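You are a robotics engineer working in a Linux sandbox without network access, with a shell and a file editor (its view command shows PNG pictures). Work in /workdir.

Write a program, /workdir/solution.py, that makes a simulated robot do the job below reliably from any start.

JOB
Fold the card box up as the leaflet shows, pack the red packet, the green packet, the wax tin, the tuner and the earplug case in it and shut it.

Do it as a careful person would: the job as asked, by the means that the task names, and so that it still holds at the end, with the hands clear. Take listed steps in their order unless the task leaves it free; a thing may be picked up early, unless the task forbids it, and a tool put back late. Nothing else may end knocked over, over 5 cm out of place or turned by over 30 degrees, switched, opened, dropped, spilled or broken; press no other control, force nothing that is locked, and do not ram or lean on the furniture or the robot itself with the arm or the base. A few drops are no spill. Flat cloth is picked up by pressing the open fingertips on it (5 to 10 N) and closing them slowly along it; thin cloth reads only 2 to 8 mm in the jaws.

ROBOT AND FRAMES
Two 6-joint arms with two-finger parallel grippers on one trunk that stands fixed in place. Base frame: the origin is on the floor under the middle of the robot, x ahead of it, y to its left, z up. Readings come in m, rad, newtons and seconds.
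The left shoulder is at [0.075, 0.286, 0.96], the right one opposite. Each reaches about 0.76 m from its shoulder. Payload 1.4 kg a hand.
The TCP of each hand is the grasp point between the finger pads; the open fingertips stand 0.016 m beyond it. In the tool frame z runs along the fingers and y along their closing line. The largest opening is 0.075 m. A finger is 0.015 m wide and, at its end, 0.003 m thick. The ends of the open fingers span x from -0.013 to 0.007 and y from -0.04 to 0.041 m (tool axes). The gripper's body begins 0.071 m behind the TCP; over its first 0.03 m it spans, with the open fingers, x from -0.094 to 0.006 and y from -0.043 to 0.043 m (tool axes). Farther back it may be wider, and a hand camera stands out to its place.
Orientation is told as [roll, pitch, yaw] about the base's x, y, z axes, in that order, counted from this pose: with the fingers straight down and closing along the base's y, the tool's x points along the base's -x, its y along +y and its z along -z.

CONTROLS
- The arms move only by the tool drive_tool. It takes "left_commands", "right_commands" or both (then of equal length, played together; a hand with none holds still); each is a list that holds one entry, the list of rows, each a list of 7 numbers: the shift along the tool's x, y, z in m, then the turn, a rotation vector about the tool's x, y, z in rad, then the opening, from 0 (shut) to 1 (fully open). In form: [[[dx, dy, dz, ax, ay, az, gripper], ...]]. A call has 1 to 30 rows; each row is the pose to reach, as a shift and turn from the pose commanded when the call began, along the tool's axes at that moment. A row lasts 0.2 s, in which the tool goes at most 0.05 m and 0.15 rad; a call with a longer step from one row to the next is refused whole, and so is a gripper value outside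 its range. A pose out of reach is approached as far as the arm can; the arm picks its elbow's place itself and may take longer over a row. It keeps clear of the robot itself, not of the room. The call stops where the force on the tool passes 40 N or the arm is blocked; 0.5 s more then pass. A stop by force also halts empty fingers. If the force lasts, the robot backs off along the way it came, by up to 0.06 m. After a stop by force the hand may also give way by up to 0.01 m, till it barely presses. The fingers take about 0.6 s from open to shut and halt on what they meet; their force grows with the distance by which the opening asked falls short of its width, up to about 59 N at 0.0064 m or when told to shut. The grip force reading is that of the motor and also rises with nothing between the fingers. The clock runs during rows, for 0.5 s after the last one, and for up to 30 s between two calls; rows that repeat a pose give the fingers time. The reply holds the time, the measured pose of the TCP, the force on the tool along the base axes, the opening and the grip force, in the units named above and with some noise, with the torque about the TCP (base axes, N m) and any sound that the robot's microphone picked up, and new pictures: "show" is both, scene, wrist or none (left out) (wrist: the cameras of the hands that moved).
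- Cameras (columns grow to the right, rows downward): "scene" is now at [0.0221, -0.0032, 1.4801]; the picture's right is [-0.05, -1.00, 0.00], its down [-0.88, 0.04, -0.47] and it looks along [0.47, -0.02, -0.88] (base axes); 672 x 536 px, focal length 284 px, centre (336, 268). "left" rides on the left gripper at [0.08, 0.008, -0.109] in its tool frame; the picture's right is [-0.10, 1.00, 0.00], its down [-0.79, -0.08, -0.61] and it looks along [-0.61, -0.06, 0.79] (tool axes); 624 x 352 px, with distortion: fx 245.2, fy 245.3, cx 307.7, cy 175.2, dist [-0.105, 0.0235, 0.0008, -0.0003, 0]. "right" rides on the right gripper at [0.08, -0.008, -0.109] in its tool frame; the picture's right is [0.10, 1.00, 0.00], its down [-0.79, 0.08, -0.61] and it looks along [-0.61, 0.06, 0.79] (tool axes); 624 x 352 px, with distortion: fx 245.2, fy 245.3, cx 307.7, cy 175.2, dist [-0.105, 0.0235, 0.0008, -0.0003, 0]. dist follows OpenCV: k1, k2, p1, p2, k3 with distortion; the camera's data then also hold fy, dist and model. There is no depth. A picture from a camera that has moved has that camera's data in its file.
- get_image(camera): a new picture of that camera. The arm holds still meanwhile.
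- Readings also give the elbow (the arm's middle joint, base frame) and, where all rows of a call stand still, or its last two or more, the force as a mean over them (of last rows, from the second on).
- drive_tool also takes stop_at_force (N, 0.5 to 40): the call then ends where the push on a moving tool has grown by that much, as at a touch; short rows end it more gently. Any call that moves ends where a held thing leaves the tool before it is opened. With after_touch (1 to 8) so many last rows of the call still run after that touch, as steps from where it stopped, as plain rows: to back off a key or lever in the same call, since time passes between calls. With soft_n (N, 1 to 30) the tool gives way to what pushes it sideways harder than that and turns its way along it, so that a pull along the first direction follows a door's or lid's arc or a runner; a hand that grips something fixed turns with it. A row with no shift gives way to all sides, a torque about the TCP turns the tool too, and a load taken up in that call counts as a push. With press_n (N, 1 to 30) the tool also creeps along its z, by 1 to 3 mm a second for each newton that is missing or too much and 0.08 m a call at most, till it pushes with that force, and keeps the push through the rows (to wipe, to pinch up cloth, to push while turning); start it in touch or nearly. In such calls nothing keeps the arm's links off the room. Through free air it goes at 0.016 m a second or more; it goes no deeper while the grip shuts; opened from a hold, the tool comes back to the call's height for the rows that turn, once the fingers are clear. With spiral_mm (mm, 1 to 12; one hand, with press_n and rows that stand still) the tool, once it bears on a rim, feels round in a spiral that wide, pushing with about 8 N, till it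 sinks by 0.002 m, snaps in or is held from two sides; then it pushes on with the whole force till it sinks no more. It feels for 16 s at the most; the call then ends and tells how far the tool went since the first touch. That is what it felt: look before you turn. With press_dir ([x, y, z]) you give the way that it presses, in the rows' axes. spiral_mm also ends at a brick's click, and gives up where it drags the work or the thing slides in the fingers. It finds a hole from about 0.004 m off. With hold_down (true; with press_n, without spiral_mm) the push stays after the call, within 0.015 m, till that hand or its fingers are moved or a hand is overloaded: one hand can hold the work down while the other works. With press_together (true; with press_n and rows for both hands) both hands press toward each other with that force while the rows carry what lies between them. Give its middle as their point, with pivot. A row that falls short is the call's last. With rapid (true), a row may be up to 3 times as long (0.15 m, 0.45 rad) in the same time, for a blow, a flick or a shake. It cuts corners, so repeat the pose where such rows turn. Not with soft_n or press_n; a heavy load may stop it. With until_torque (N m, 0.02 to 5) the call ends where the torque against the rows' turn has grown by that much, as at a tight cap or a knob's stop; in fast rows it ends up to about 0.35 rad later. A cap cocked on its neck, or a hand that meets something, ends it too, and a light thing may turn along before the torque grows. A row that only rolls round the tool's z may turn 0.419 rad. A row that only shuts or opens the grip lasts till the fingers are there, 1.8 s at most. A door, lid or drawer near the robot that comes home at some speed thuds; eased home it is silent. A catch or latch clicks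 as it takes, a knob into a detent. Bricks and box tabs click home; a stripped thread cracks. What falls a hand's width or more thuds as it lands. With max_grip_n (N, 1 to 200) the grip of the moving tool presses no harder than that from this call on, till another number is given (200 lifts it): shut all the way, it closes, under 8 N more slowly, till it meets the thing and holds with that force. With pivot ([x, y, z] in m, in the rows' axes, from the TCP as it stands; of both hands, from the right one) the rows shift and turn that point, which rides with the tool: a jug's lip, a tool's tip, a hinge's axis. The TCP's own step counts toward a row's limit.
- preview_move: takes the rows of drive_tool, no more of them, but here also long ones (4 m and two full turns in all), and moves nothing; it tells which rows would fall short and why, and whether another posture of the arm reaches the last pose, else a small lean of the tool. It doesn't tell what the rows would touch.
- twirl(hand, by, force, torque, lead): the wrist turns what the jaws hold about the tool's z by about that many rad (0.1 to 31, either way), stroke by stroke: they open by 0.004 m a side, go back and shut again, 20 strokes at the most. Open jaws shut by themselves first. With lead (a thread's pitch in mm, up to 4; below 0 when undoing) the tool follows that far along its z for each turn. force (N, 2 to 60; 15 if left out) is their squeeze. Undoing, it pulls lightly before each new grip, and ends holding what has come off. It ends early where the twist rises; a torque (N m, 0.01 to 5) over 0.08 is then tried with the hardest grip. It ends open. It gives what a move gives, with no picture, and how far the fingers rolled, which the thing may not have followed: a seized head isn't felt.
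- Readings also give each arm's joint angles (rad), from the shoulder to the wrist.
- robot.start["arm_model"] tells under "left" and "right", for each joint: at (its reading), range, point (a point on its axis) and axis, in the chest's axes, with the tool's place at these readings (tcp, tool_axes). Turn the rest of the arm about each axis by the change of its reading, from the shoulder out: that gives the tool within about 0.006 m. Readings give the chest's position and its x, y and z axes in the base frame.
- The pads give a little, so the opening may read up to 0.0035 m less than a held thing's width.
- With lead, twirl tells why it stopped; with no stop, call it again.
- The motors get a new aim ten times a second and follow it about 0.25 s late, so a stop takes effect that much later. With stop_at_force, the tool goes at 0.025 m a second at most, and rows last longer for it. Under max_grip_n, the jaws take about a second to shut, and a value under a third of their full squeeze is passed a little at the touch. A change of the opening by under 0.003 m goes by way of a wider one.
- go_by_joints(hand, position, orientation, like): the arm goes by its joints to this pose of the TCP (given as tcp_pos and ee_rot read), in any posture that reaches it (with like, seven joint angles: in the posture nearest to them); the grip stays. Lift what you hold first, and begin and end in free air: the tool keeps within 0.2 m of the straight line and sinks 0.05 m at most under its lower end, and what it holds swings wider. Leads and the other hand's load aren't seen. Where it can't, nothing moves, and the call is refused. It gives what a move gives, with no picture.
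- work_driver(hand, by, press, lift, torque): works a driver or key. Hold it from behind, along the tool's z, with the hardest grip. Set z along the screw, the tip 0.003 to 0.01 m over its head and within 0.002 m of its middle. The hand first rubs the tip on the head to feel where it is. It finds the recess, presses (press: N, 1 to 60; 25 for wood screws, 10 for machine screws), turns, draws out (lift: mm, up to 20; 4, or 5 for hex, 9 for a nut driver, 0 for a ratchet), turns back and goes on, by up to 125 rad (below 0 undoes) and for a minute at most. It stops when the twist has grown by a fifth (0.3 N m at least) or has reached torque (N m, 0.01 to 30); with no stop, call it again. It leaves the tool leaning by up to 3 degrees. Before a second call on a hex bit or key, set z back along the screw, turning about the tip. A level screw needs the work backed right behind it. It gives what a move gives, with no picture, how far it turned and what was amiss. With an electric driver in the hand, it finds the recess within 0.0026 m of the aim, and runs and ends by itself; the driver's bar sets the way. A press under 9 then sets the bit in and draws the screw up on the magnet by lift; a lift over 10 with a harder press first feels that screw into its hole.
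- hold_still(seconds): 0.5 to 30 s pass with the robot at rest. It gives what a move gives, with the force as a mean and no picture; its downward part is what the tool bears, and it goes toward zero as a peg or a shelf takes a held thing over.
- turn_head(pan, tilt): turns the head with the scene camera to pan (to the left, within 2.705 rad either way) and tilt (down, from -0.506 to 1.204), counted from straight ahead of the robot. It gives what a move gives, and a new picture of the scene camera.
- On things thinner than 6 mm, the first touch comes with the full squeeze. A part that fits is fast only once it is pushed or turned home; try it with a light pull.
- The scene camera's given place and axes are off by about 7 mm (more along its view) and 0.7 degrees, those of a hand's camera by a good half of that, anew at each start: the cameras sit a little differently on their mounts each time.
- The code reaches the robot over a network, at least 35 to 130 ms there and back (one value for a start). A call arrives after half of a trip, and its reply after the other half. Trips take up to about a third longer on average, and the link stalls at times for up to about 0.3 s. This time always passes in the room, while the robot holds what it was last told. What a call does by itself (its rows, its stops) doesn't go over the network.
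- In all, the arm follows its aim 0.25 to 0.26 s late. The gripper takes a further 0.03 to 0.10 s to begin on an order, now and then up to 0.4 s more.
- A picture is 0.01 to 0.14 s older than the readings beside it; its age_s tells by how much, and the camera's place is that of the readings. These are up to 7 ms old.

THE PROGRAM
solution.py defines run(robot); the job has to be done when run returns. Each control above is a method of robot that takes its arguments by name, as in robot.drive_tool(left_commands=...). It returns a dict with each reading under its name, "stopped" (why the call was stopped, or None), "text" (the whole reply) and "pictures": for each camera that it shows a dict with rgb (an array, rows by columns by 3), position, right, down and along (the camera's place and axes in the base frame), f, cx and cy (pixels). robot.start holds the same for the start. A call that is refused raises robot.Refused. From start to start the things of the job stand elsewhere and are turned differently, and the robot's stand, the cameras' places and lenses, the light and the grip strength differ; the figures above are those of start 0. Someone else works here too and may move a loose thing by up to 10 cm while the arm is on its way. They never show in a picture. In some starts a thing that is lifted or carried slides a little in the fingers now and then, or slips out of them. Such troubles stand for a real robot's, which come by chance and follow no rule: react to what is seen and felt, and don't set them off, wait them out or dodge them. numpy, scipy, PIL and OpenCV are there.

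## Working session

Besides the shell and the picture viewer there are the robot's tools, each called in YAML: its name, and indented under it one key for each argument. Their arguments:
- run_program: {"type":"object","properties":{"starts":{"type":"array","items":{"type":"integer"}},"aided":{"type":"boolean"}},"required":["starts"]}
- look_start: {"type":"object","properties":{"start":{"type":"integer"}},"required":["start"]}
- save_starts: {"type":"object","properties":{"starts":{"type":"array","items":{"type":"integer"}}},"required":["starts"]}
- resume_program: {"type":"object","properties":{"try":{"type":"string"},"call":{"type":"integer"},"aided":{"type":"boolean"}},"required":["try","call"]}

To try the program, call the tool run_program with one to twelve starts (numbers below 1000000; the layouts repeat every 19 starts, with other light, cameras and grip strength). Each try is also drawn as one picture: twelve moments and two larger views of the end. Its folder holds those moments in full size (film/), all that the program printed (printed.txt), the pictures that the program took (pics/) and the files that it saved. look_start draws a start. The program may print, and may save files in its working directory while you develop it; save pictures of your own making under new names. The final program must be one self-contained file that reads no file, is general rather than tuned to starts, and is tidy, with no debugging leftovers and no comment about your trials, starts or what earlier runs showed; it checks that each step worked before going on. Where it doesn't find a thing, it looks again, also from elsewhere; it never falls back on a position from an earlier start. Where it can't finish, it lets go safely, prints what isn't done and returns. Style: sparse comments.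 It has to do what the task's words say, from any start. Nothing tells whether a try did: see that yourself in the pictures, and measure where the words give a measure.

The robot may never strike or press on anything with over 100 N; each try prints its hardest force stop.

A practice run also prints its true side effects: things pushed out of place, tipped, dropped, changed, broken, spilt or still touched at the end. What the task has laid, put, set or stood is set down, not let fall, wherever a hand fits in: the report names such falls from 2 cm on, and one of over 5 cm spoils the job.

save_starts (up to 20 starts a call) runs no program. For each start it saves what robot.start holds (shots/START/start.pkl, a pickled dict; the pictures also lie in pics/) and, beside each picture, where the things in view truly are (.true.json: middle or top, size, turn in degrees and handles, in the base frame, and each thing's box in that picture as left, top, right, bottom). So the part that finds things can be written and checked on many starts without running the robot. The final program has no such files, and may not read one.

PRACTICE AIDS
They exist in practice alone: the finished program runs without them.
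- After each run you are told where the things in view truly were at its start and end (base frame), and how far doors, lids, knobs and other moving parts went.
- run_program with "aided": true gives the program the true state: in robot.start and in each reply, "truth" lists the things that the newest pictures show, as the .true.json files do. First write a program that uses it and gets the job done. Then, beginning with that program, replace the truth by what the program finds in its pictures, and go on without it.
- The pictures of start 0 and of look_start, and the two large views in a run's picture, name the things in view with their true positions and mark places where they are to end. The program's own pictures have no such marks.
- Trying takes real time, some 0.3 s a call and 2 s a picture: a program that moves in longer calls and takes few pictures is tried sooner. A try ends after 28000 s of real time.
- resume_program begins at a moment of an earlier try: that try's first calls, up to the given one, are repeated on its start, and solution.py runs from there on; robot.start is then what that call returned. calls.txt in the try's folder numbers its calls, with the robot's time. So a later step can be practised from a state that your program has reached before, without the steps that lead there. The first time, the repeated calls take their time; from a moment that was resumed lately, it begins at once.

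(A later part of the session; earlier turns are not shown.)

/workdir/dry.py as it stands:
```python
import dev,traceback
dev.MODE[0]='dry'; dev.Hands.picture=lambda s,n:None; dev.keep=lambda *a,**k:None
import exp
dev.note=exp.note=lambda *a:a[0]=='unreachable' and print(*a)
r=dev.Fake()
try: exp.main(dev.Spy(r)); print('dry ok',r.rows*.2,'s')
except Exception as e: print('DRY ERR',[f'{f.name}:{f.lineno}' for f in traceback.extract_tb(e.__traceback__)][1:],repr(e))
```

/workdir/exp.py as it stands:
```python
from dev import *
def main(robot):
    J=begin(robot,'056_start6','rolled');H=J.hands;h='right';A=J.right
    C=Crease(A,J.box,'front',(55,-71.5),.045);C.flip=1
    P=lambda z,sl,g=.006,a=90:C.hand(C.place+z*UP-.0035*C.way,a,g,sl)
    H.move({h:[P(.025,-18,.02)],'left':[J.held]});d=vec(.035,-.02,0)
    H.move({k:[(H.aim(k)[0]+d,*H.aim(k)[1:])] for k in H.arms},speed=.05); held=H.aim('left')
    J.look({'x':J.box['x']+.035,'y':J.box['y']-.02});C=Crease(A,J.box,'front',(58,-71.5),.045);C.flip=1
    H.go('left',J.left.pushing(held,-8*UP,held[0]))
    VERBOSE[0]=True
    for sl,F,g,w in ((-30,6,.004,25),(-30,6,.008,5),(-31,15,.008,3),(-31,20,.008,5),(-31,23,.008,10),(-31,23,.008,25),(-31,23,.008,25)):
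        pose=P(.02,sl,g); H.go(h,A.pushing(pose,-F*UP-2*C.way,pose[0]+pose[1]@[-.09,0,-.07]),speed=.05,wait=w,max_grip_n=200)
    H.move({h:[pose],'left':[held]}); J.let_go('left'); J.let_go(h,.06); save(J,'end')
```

```bash
cd /workdir && ls && wc -l src/*.py dev.py exp.py dry.py
```

```text
L.sh
M.sh
__pycache__
cal.pkl
cal8a.pkl
cal8b.pkl
col.py
dev.py
dry.py
exp.py
exp_cal.py
fit.py
kin.py
lib.py
mont.py
old
pics
probe.pkl
probe2.pkl
runs
shots
solution.py
src
start0
t10.py
t11.py
t12.py
t2.py
t3.py
t7.py
t8.py
t9.py
view
vis.py
  163 src/p1_arm.py
  129 src/p2_motion.py
  104 src/p3_box.py
  188 src/p4_vision.py
   85 src/p5_moves.py
  159 src/p6_job.py
   95 dev.py
   13 exp.py
    7 dry.py
  943 total
```

```bash
cd /workdir && cat src/p1_arm.py src/p2_motion.py
```

```text
"""Fold a card mailer box from its flat blank, pack five things in it and shut it."""
import re

import cv2
import numpy as np
from scipy.ndimage import gaussian_filter1d
from scipy.optimize import least_squares
from scipy.spatial.transform import Rotation

TABLE = 0.72
FINGERTIP = 0.016
OPENING = 0.075
UP = np.array([0.0, 0.0, 1.0])
DOWN = np.diag([-1.0, 1.0, -1.0])
LIMITS = np.array([[-2.583, 3.019], [-1.535, 2.059], [0.035, 3.054],
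                   [-1.535, 1.535], [0.035, 3.106], [-2.059, 2.059]])
STIFFNESS = np.array([80.0, 80.0, 85.0, 12.0, 11.0, 11.0])


class Trouble(Exception):
    """A step did not work."""


def vec(*v):
    return np.array(v, float)


def unit(v):
    return v / np.linalg.norm(v, axis=-1, keepdims=True)


def rotv(v):
    return cv2.Rodrigues(np.asarray(v, float))[0]


def rotvec(R):
    return Rotation.from_matrix(R).as_rotvec()


def rx(deg):
    return rotv([np.radians(deg), 0, 0])


def ry(deg):
    return rotv([0, np.radians(deg), 0])


def rz(deg):
    return rotv([0, 0, np.radians(deg)])


def wrap(deg, period=360):
    return (deg + period / 2) % period - period / 2


def cross(a, b):
    return vec(a[1] * b[2] - a[2] * b[1], a[2] * b[0] - a[0] * b[2], a[0] * b[1] - a[1] * b[0])


class Arm:
    """Kinematics of one arm, and the difference between where it reads and where it is."""

    # joint offsets, base shift, base tilt, sag of the joints, camera shift, camera turn
    PRIOR = np.r_[[0] * 11, 0.01, 0.015, 0.05, 0.1, 0.1, [0] * 6]
    SPREAD = np.r_[[0.04] * 6, [0.02] * 3, [0.005] * 2, 0.008, 0.01, 0.03, 0.04, 0.1, [0.005] * 3, [0.007] * 3]

    def __init__(self, name):
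        self.name = name
        self.side = 1.0 if name == 'left' else -1.0
        self.base = vec(0.06, 0.3 * self.side, 0.96)
        self.error = self.PRIOR.copy()

    def bearing(self, p):
        return np.degrees(np.arctan2(p[1] - self.base[1], p[0] - self.base[0]))

    def joints(self, p, R):
        """Joint angles for a read pose, and their margin to the limits."""
        wrist = p - R @ [0.044, 0, 0.1663] - self.base
        az = np.arctan2(wrist[1], wrist[0])
        out, z = vec(np.cos(az), np.sin(az), 0), R[:, 2]
        lean = np.arcsin(max(-1, min(1, z[1] * out[0] - z[0] * out[1])))
        pitch = np.arctan2(z @ out, z[2]) % (2 * np.pi)
        u, v = wrist @ out - 0.02 - 0.074 * np.sin(pitch), wrist[2] - 0.074 * np.cos(pitch)
        c = (u * u + v * v - 0.264 ** 2 - 0.2523 ** 2) / (2 * 0.264 * 0.2523)
        bend = np.arccos(max(-1, min(1, c)))
        lift = np.arctan2(u, v) - np.arctan2(0.2523 * np.sin(bend), 0.264 + 0.2523 * np.cos(bend))
        x = np.cos(pitch) * out - np.sin(pitch) * UP
        roll = np.arctan2(cross(x, R[:, 0]) @ z, x @ R[:, 0])
        q = vec(-self.side * az, lift, bend + 0.2402, pitch - lift - bend - 0.2402,
                np.pi / 2 + self.side * lean, -self.side * roll)
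        return q, min((q - LIMITS[:, 0]).min(), (LIMITS[:, 1] - q).min(), (0.99 - c) * 2)

    def chain(self, q):
        """Tool pose and the places of shoulder, elbow and both wrist joints."""
        out = vec(np.cos(q[0]), -self.side * np.sin(q[0]), 0)

        def way(a):
            return np.sin(a) * out + np.cos(a) * UP
        shoulder = self.base + 0.02 * out
        elbow = shoulder + 0.264 * way(q[1])
        fore = elbow + 0.2523 * way(q[1] + q[2] - 0.2402)
        pitch, lean = q[1] + q[2] + q[3], self.side * (q[4] - np.pi / 2)
        wrist = fore + 0.074 * way(pitch)
        z = np.cos(lean) * way(pitch) + np.sin(lean) * cross(UP, out)
        x = rotv(-self.side * q[5] * z) @ way(pitch + np.pi / 2)
        R = np.array([x, cross(z, x), z]).T
        return wrist + R @ [0.044, 0, 0.1663], R, (shoulder, elbow, fore, wrist)

    def levers(self, q):
        """Lever of the hand's weight about each joint but the first."""
        _, R, (shoulder, elbow, fore, wrist) = self.chain(q)
        across = cross(UP, unit(shoulder - self.base))
        weight = wrist + R @ [0.015, 0, 0.06]
        axes = (across, across, across, self.side * cross(unit(wrist - fore), across), -self.side * R[:, 2])
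        return np.array([-cross(a, weight - at)[2] for a, at in zip(axes, (shoulder, elbow, fore, wrist, wrist))])

    def placed(self, q, levers, error):
        p, R, _ = self.chain(q + error[:6] + np.r_[0, error[11:16] * levers])
        tilt = rotv([error[9], error[10], 0])
        return self.base + tilt @ (p - self.base) + error[6:9], tilt @ R

    def real(self, p, R):
        q = self.joints(p, R)[0]
        return self.placed(q, self.levers(q), self.error)

    def read(self, p, R):
        tilt = rotv([self.error[9], self.error[10], 0]).T
        q = self.joints(self.base + tilt @ (p - self.error[6:9] - self.base), tilt @ R)[0] - self.error[:6]
        return self.chain(q - np.r_[0, self.error[11:16] * self.levers(q)])[:2]

    def margin(self, p, R):
        return min(self.joints(p - self.error[6:9], R)[1] + 0.02, self.joints(*self.read(p, R))[1])

    def pushing(self, pose, force, at, torque=np.zeros(3)):
        """The pose to command so that the soft arm stays at this one while it pushes with a force at a point."""
        q = self.joints(*pose[:2])[0]
        (p, R, _), give = self.chain(q), np.zeros(6)
        for j, step in enumerate(np.eye(6) * 1e-5):
            moved, turned, _ = self.chain(q + step)
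            spin = rotvec(turned @ R.T)
            give[j] = (force @ (moved - p + cross(spin, at - p)) + torque @ spin) / 1e-5 / STIFFNESS[j]
        return (*self.chain(q + give)[:2], pose[2])

    def spheres(self, p, R, gap):
        """Rows of x, y, z and radius that cover the hand (but for its fingertips) and the forearm."""
        y = gap / 2
        hand = [(x, s * w, z, r) for s in (1, -1) for x, w, z, r in (
            (-0.002, y + 0.007, -0.035, 0.008), (-0.045, y + 0.007, -0.035, 0.008),
            (-0.008, y + 0.014, -0.06, 0.015), (-0.08, y + 0.01, -0.065, 0.015),
            (-0.01, 0.027, -0.086, 0.018), (-0.044, 0.027, -0.086, 0.018), (-0.078, 0.027, -0.086, 0.018))]
        hand += [(-0.044, 0, z, 0.03) for z in (-0.11, -0.14, -0.175)]
        hand = np.array(hand + [(0.088, 0.008 * self.side, -0.12, 0.024), (0.04, 0, -0.135, 0.01)])
        hand[:, :3] = hand[:, :3] @ R.T + p
        shoulder, elbow, fore, wrist = self.chain(self.joints(p, R)[0])[2]
        motor = wrist + 0.07 * cross(unit(wrist - fore), cross(UP, unit(shoulder - self.base)))
        links = [[*(fore + (elbow - fore) * t), 0.038] for t in np.arange(0, 1, 0.15)]
        return np.vstack([hand, [*motor, 0.038], [*wrist, 0.038], links])

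    def room(self, p, R, gap=OPENING):
        """Clearance of the arm from the table and from the robot's stand."""
        x, _, z, r = self.spheres(p, R, gap).T
        stand = np.hypot(np.maximum(x - 0.168, 0), np.maximum(z - 0.865, 0)) - r
        return min(stand.min(), (z - r - TABLE).min())


class Hands:
    """Moves the hands to real poses; a pose is (TCP, tool axes, opening in m)."""

    def __init__(self, robot):
        self.robot = robot
        self.reply, self.carrying = robot.start, False
        self.arms = {h: Arm(h) for h in ('left', 'right')}
        self.sent = {h: self.reading(h) for h in self.arms}
        self.opening = {h: min(OPENING, self.gap(h)) for h in self.arms}

    def reading(self, h):
        return vec(*self.reply[h + '_tcp_pos']), Rotation.from_euler('xyz', self.reply[h + '_ee_rot']).as_matrix() @ DOWN

    def pose(self, h):
        return self.arms[h].real(*self.reading(h))

    def aim(self, h):
        return (*self.arms[h].real(*self.sent[h]), self.opening[h])

    def gap(self, h):
        return self.reply[h + '_finger_gap']

    def squeeze(self, h):
        return self.reply[h + '_gripper_force']

    def rows(self, paths, speed, turn):
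        rows = {h: [] for h in paths}
        last = {h: self.aim(h) for h in paths}
        for i in range(max(map(len, paths.values()))):
            goal = {h: path[min(i, len(path) - 1)] for h, path in paths.items()}
            spin = {h: rotvec(last[h][1].T @ goal[h][1]) for h in paths}
            time = max(max(np.linalg.norm(goal[h][0] - last[h][0]) / speed, np.linalg.norm(spin[h]) / turn) for h in paths)
            count = max(1, int(np.ceil(time / 0.2)))
            for h in paths:
                (p, R, gap), (q, _, to) = last[h], goal[h]
                rows[h] += [(p + (q - p) * t, R @ rotv(spin[h] * t), gap + (to - gap) * t)
                            for t in np.arange(1, count + 1) / count]
            last = goal
        return rows

    def move(self, paths, speed=0.2, turn=0.65, wait=0, **options):
        """Drive the hands through their lists of poses; tells why they stopped early, if they did."""
        rows = {h: part + part[-1:] * wait for h, part in self.rows(paths, speed, turn).items()}
        for h in rows:
            if min(self.arms[h].margin(p, R) for p, R, _ in rows[h]) < -0.01:
                note('unreachable', *[(i, len(rows[h]), p * 1e3, np.degrees(self.arms[h].joints(p, R)[0])) for i, (p, R, _) in enumerate(rows[h]) if self.arms[h].margin(p, R) < -0.01][:1])
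                raise Trouble(f'the {h} hand cannot reach')
        for i in range(0, len(rows[h]), 30):
            stopped = self.drive({h: [(*self.arms[h].read(p, R), gap) for p, R, gap in part[i:i + 30]]
                                  for h, part in rows.items()}, options)
            if stopped and 'left the tool' in stopped and not self.carrying:
                row = re.search(r'in row (\d+)', self.reply['text'])
                done = min(i + (int(row[1]) if row else 30), len(rows[h]) - 1)
                return self.move({h: part[done:] for h, part in rows.items()}, 0.2, 0.65, **options)
            if stopped:
                return stopped
        return None

    def drive(self, rows, options):
        commands = {}
        for h, part in rows.items():
            p0, R0 = self.sent[h]
            commands[h + '_commands'] = [[np.r_[R0.T @ (p - p0), rotvec(R0.T @ R), np.clip(gap / OPENING, 0, 1)].tolist()
                                          for p, R, gap in part]]
        try:
            self.reply = self.robot.drive_tool(**commands, **options)
        except self.robot.Refused as refusal:
            raise Trouble(f'a move was refused: {refusal}')
        for h, part in rows.items():
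            self.sent[h], self.opening[h] = part[-1][:2], part[-1][2]
        short = 'out of reach' in self.reply['text']
        if self.reply['stopped'] or short:
            self.sent.update({h: self.reading(h) for h in (rows if short else self.arms)})
        if short:
            raise Trouble('a move fell short')
        return self.reply['stopped']

    def go(self, h, *poses, **options):
        return self.move({h: poses}, **options)

    def travel(self, h, pose, over=0.08):
        """Go to a pose through free air, turning as the joints allow and keeping the TCP over a height."""
        arm, ends = self.arms[h], []
        for p, R, gap in (self.aim(h), pose):
            rise = max(0, TABLE + over - p[2])
            while rise > 0 and arm.margin(p + rise * UP, R) < 0.02:
                rise -= 0.01
            ends.append((p + max(0, rise) * UP, R, gap))
        a, b = (arm.joints(*arm.read(p, R))[0] for p, R, _ in ends)
        path = []
        for t in np.linspace(0, 1, int(np.abs(b - a).max() / 0.25) + 2)[1:-1]:
            p, R = arm.real(*arm.chain(a + (b - a) * t)[:2])
            dip = max(0, min(end[0][2] for end in ends) - p[2])
            path.append((p + dip * UP if arm.margin(p + dip * UP, R) > 0 else p, R, pose[2]))
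        self.go(h, ends[0], *path, ends[1], pose)

    def settle(self, h, pose, within=0.001):
        """Go to a pose and take out what the joints' friction leaves; returns the pose commanded."""
        p, R, gap = pose
        self.go(h, pose, speed=0.1)
        for _ in range(4):
            at, axes = self.pose(h)
            if np.linalg.norm(pose[0] - at) < within:
                break
            p, R = p + 0.7 * (pose[0] - at), rotv(0.7 * rotvec(pose[1] @ axes.T)) @ R
            self.go(h, (p, R, gap))
        return p, R, gap

    def follow(self, h, poses, lead=np.zeros(6)):
        """Work through poses against a load, leading the soft joints by what they trail; returns that lead."""
        arm = self.arms[h]
        for p, R, gap in poses:
            q = arm.joints(p, R)[0]
            if self.go(h, (*arm.chain(q + lead)[:2], gap), speed=0.08):
                raise Trouble('the card resists too hard')
            lead = lead + 0.9 * (q - arm.joints(*self.pose(h))[0])
        return lead

    def rest(self, h):
        return vec(0.3, 0.47 * self.arms[h].side, 0.93), rz(20 * self.arms[h].side) @ DOWN, OPENING

    def park(self, h):
        self.travel(h, self.rest(h), 0.14)

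    def picture(self, name):
        self.reply = {**self.reply, **self.robot.get_image(camera=name)}
        return View(self.reply['pictures'][name])
```

```bash
cd /workdir && cat src/p3_box.py src/p4_vision.py
```

```text
def mirrored(half):
    return half + [(-x, y) for x, y in half[::-1]]


def panel_table():
    """Each panel of the blank: parent, a point on its crease, the way it lies from there, outline (mm)."""
    table = {
        'floor': (None, (0, 0), (0, 1), mirrored([(91.5, -71.5), (91.5, 71.5)])),
        'front': ('floor', (0, -71.5), (0, -1), mirrored([(89.5, -116.5), (89.5, -71.5)])),
        'top': ('front', (0, -116.5), (0, -1), mirrored([(89, -123.5), (89, -116.5)])),
        'inner': ('top', (0, -123.5), (0, -1), mirrored(
            [(33, -166), (36, -169), (65, -169), (68, -166), (86.5, -166), (89, -123.5)])),
        'back': ('floor', (0, 71.5), (0, 1), mirrored([(89.5, 71.5), (89.5, 116.5)])),
        'lid': ('back', (0, 116.5), (0, 1), mirrored([(86.5, 116.5), (86.5, 249.5)])),
        'flap': ('lid', (0, 249.5), (0, 1), mirrored([(83, 249.5), (69, 287)]))}
    for s, side in ((1, 'right'), (-1, 'left')):
        for name, parent, (x, y), (u, v), outline in (
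                ('side', 'floor', (91.5, 0), (1, 0), [(91.5, -68.5), (136.5, -68.5), (136.5, 68.5), (91.5, 68.5)]),
                ('front ear', side + ' side', (115, -68.5), (0, -1),
                 [(94.5, -126.5), (125.5, -126.5), (135, -107), (135, -68.5), (94.5, -68.5)]),
                ('back ear', side + ' side', (115, 68.5), (0, 1),
                 [(94.5, 68.5), (135, 68.5), (135, 101), (123.5, 120.7), (94.5, 120.7)]),
                ('wing', 'lid', (86.5, 190), (1, 0),
                 [(86.5, 121), (100, 129), (110, 140), (118, 152), (124.5, 167), (124.5, 229), (86.5, 242.7)])):
            table[f'{side} {name}'] = (parent, (s * x, y), (s * u, v), [(s * a, b) for a, b in outline[::s]])
    return {name: (parent, vec(*at, 0) / 1000, vec(*way, 0), np.array(outline) / 1000)
            for name, (parent, at, way, outline) in table.items()}


PANELS = panel_table()
CARD = 0.003


def edge_points(name, step=0.005):
    """Points on a panel's free edges and on its crease: place, outward way, whether on the crease."""
    parent, at, way, outline = PANELS[name]
    rows = []
    for a, b in zip(outline, np.roll(outline, -1, 0)):
        length, along = np.linalg.norm(b - a), unit(b - a)
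        out = vec(along[1], -along[0], 0)
        if any(p == name and w @ out > 0.999 for p, _, w, _ in PANELS.values()):
            continue
        crease = parent is not None and way @ out < -0.999
        rows += [[*(a + along * s), 0, *out, crease] for s in np.arange(0.003, length - 0.002, step)]
    return np.array(rows).reshape(-1, 7)


EDGES = {name: edge_points(name) for name in PANELS}


class Box:
    """Where the floor lies (x, y in m; yaw in degrees) and how far each crease is folded (degrees)."""

    def __init__(self, x, y, yaw, **folds):
        self.state = {'x': x, 'y': y, 'yaw': yaw, **dict.fromkeys(PANELS, 0.0), **folds}

    def __getitem__(self, key):
        return self.state[key]

    def changed(self, changes):
        return Box(**{**self.state, **changes})

    def frame(self, name='floor'):
        """Shift and turn that take a panel from the flat blank to where it is."""
        parent, at, way, _ = PANELS[name]
        if parent is None:
            return vec(self['x'], self['y'], TABLE + CARD / 2), rz(self['yaw'])
        p, R = self.frame(parent)
        fold = rotv(cross(way, UP) * np.radians(self[name]))
        return p + R @ (at - fold @ at), R @ fold

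    def at(self, x, y, z):
        """A point given in mm from the floor's middle, z from the table."""
        return vec(self['x'], self['y'], TABLE) + rz(self['yaw']) @ vec(x, y, z) / 1000

    def edges(self, eye):
        """Edge points that can be seen from a place: point, outward way, way along, crease flag, panel."""
        frames = {name: self.frame(name) for name in PANELS}
        parts = []
        for i, (name, (p, R)) in enumerate(frames.items()):
            e = EDGES[name]
            face = R[:, 2] * np.sign((eye - p) @ R[:, 2]) * CARD / 2
            out = e[:, 3:6] @ R.T
            parts.append(np.c_[e[:, :3] @ R.T + p + face, out, np.cross(R[:, 2], out), e[:, 6], np.full(len(e), i)])
        e = np.vstack(parts)
        e = e[self.depth(eye, e[:, :3]) > 1 - 0.004 / np.linalg.norm(e[:, :3] - eye, axis=1)]
        return e[:, :3], e[:, 3:6], e[:, 6:9], e[:, 9] > 0, e[:, 10].astype(int)

    def depth(self, eye, points):
        """How far along the rays from the eye to these points the card is met first."""
        nearest = np.full(len(points), np.inf)
        for name, (_, _, _, outline) in PANELS.items():
            p, R = self.frame(name)
            start, rays = (eye - p) @ R, (points - eye) @ R
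            t = -start[2] / (rays[:, 2] + 1e-12)
            a = outline[None] - (start[:2] + t[:, None] * rays[:, :2])[:, None]
            b = np.roll(a, -1, 1)
            crossed = ((a[..., 1] > 0) != (b[..., 1] > 0)) & (
                (a[..., 0] * b[..., 1] - a[..., 1] * b[..., 0] > 0) == (b[..., 1] > 0))
            hit = (crossed.sum(1) % 2 == 1) & (t > 0)
            nearest[hit] = np.minimum(nearest[hit], t[hit])
        return nearest


class View:
    """A picture with its camera."""

    def __init__(self, picture):
        self.eye = vec(*picture['position'])
        self.axes = Rotation.from_matrix(np.c_[picture['right'], picture['down'], picture['along']]).as_matrix()
        self.focal = vec(picture['f'], picture.get('fy', picture['f']))
        self.centre = vec(picture['cx'], picture['cy'])
        self.lens = picture.get('dist', np.zeros(5))
        self.rgb = cv2.GaussianBlur(picture['rgb'].astype(np.float32), (0, 0), 0.6)
        self.light = self.rgb.sum(2)
        self.brown = (self.rgb[..., 0] - self.rgb[..., 2]) / (self.light + 30)
        self.hidden = np.zeros_like(self.light)

    def project(self, points, nudge=np.zeros(6)):
        local = (points - self.eye - nudge[:3]) @ (rotv(nudge[3:]) @ self.axes)
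        depth = np.maximum(local[..., 2], 0.01)
        x, y = local[..., 0] / depth, local[..., 1] / depth
        k1, k2, p1, p2 = self.lens[:4]
        r2 = x * x + y * y
        gain = 1 + k1 * r2 + k2 * r2 * r2
        return self.centre + self.focal * np.stack([x * gain + 2 * p1 * x * y + p2 * (r2 + 2 * x * x),
                                                    y * gain + p1 * (r2 + 2 * y * y) + 2 * p2 * x * y], -1)

    def shift(self, nudge):
        self.eye, self.axes = self.eye + nudge[:3], rotv(nudge[3:]) @ self.axes

    def sees(self, pixels):
        inside = (pixels > 3).all(-1) & (pixels < vec(*self.light.shape[::-1]) - 4).all(-1)
        return inside & (sample(self.hidden, pixels) < 0.01)

    def plan(self, image, low, high, step, z):
        """The picture laid on a level plane; rows run along x and columns along y."""
        x, y = np.meshgrid(np.arange(low[0], high[0], step), np.arange(low[1], high[1], step), indexing='ij')
        return sample(image, self.project(np.stack([x, y, np.full_like(x, z)], -1)))


def sample(image, pixels):
    grid = np.clip(pixels, -9, 9999).astype(np.float32).reshape(len(pixels), -1, 2)
    found = cv2.remap(image, grid[..., 0], grid[..., 1], cv2.INTER_LINEAR, borderMode=cv2.BORDER_REPLICATE)
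    return found.reshape(pixels.shape[:-1] + image.shape[2:])


def find_blank(view):
    """Match the outline of the flat blank on the whole table; returns the box and a score up to 1."""
    step, low, half = 0.005, vec(-0.1, -0.5), 64
    brown = view.plan(view.brown, low, (1.0, 0.8), step, TABLE)
    table, card = np.percentile(brown[80:150, 70:190], (20, 88))
    mask = np.clip((brown - table) / (card - table), 0, 1).astype(np.float32)
    best = (0, None)
    for yaw in range(-180, 180, 3):
        shape = np.zeros((2 * half + 1, 2 * half + 1), np.float32)
        for _, _, _, outline in PANELS.values():
            corners = (outline @ rz(yaw)[:2, :2].T / step + half)[:, ::-1]
            cv2.fillPoly(shape, [np.int32(np.round(corners * 16))], 1, shift=4)
        ring = cv2.dilate(shape, np.ones((7, 7))) - shape
        _, score, _, (j, i) = cv2.minMaxLoc(cv2.matchTemplate(mask, shape / shape.sum() - ring / ring.sum(), cv2.TM_CCORR))
        if score > best[0]:
            best = score, Box(*(low + (vec(i, j) + half) * step), yaw)
    return best[::-1]


def match_edges(view, box, reach):
    """Seek the box's outline and creases in the picture, within reach pixels of where they should be."""
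    points, out, along, crease, _ = box.edges(view.eye)
    pixels = view.project(points)
    normal = unit((view.project(points + 0.001 * along) - pixels)[:, ::-1] * [1, -1] + 1e-9)
    normal *= np.sign(((view.project(points + 0.001 * out) - pixels) * normal).sum(1))[:, None]
    lines = pixels[:, None] + normal[:, None] * np.arange(-reach - 2, reach + 2.1, 0.25)[None, :, None]
    fall = -gaussian_filter1d(sample(view.brown, lines), 4, order=1, mode='nearest') / 0.004
    dip = gaussian_filter1d(np.log(sample(view.light, lines) + 1), 8, order=2, mode='nearest', truncate=8) / 0.00025
    score = np.where(crease[:, None], dip, fall)[:, 8:-8]
    best, each = score.argmax(1), np.arange(len(score))
    found = lines[each, best + 8]
    open_edge = np.isinf(box.depth(view.eye, points + 0.008 * out))
    good = (score[each, best] > 1) & (best > 0) & (best < score.shape[1] - 1) & view.sees(found) & view.sees(pixels)
    good &= np.where(crease, reach <= 10, open_edge | (reach <= 4))
    return points[good], found[good], normal[good]


def align_camera(view, box, shift, turn, reaches):
    """Correct the camera by the flat blank; returns the covariance of its pose, or None."""
    for reach in reaches:
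        points, found, normal = match_edges(view, box, reach)
        if len(points) < 60:
            return None
        fit = least_squares(lambda n: np.r_[((view.project(points, n) - found) * normal).sum(1), n[:3] / shift, n[3:] / turn],
                            np.zeros(6), loss='cauchy', f_scale=reach / 6, x_scale=0.02)
        view.shift(fit.x)
    if np.median(np.abs(fit.fun)) > 0.5 or len(points) < 150:
        return None
    return np.linalg.inv(fit.jac.T @ fit.jac)


def swing_camera(view, box):
    """Turn a badly known camera roughly onto the blank."""
    points, out, _, crease, _ = box.edges(view.eye)
    keep = ~crease & np.isinf(box.depth(view.eye, points + 0.008 * out))
    inner, outer = (points - 0.01 * out)[keep], (points + 0.01 * out)[keep]

    def contrast(nudge):
        a, b = view.project(inner, nudge), view.project(outer, nudge)
        return ((sample(view.brown, a) - sample(view.brown, b)) * (view.sees(a) & view.sees(b))).sum()
    turns = np.radians(np.arange(-12, 12.1, 1.5))
    view.shift(max((np.r_[0, 0, 0, view.axes @ [a, b, 0]] for a in turns for b in turns), key=contrast))


def gripper_mask(views):
    """The pixels that stay dark in all of a hand's pictures."""
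    light = np.median([v.light / np.median(v.light[:150]) for v in views], 0)
    finger = np.percentile(light[170:, 200:420], 25)
    mask = cv2.resize(light, None, fx=4, fy=4) < (finger + np.median(light[60:110, 220:400])) / 2
    _, parts = cv2.connectedComponents(mask.astype(np.uint8))
    return parts == np.bincount(parts[-200:, 900:1600][mask[-200:, 900:1600]], minlength=1).argmax()


def fingertip_pixel(mask, near):
    u, v = np.int32(near * 4)
    rows, columns = np.nonzero(mask[v - 120:v + 120, u - 140:u + 140])
    if not len(rows):
        return near
    top = rows <= rows.min() + 6
    return (vec(u - 140 + columns[top].mean(), v - 120 + rows.min()) - 1.5) / 4


def survey_poses(arm, box, count):
    """Varied poses from which the hand's camera sees much of the blank."""
    rng, found = np.random.default_rng(0), []
    for _ in range(1500):
        target = box.at(rng.uniform(-70, 70), rng.uniform(-110, 130), 0)
        R = rz(arm.bearing(target)) @ ry(rng.uniform(-40, 25)) @ rx(rng.uniform(-45, 45)) @ rz(rng.uniform(-100, 100)) @ DOWN
        look, camera = R @ [-0.61, 0, 0.79], R @ [0.08, 0, -0.109]
        p = target + look * (rng.uniform(0.08, 0.13) + camera[2]) / min(look[2], -0.1) - camera
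        if look[2] < -0.55 and arm.joints(p, R)[1] > 0.25 and arm.room(p, R) > 0.045:
            found.append((p, R, OPENING))
            if len(found) == 80:
                break
    if len(found) < count:
        raise Trouble(f'the {arm.name} hand cannot look at the blank')
    joints = np.array([arm.joints(p, R)[0] for p, R, _ in found]) * [1.5, 1.5, 1, 1, 1, 0.6]
    chosen = [0]
    while len(chosen) < count:
        chosen.append(np.linalg.norm(joints[:, None] - joints[chosen], axis=2).min(1).argmax())
    return [found[i] for i in sorted(chosen, key=lambda i: joints[i, 5])]


def calibrate(hands, h, box, count):
    """Find an arm's errors from its camera's pictures of the flat blank."""
    arm, shots = hands.arms[h], []
    for pose in survey_poses(arm, box, count):
        try:
            hands.go(h, pose, wait=2)
        except Trouble:
            continue
        shots.append((hands.picture(h), *hands.reading(h)))
    mask = gripper_mask([view for view, _, _ in shots])
    arm.hidden = cv2.dilate(mask[2::4, 2::4].astype(np.float32), np.ones((9, 9)))
    view, p, R = shots[0]
    place, axes = R.T @ (view.eye - p), R.T @ view.axes
    tips = np.array([[0.0, s * 0.0387, FINGERTIP] for s in (1, -1)])
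    tip_pixels = np.array([fingertip_pixel(mask, near) for near in view.project(tips @ R.T + p)])
    sightings = []
    for view, p, R in shots:
        view.hidden = arm.hidden
        swing_camera(view, box)
        spread = align_camera(view, box, 0.02, 0.1, (24, 16, 10, 6, 4, 4))
        if spread is not None:
            q = arm.joints(p, R)[0]
            weight = np.linalg.inv(np.linalg.cholesky(spread + np.diag([0.0005] * 3 + [0.0015] * 3) ** 2))
            sightings.append((q, arm.levers(q), view.eye, view.axes, weight))
    if len(sightings) < 4:
        raise Trouble(f'the {h} camera does not see the blank')
    view.eye, view.axes = place, axes

    def misfit(error):
        parts = [(error - arm.PRIOR) / arm.SPREAD, (view.project(tips, error[16:]) - tip_pixels).ravel() / TIPSIG]
        for q, levers, eye, seen, weight in sightings:
            p, R = arm.placed(q, levers, error)
            parts.append(weight @ np.r_[p + R @ (place + error[16:19]) - eye, rotvec(R @ rotv(error[19:]) @ axes @ seen.T)])
        return np.concatenate(parts)
    fit = least_squares(misfit, least_squares(misfit, arm.PRIOR, x_scale=0.01).x, x_scale=0.01, loss='soft_l1', ftol=1e-4)
    note('cal', h, len(sightings), fit.fun[26:].std(), 'tips', fit.fun[22:26] * TIPSIG, 'off', np.degrees(fit.x[:6]), 'base', fit.x[6:9] * 1e3, 'tilt', np.degrees(fit.x[9:11]), 'sag', fit.x[11:16] * 100, 'cam', fit.x[16:19] * 1e3)
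    if fit.fun[26:].std() > 2.5:
        raise Trouble(f'the pictures of the {h} camera disagree')
    arm.error = fit.x
TIPSIG = 20
```

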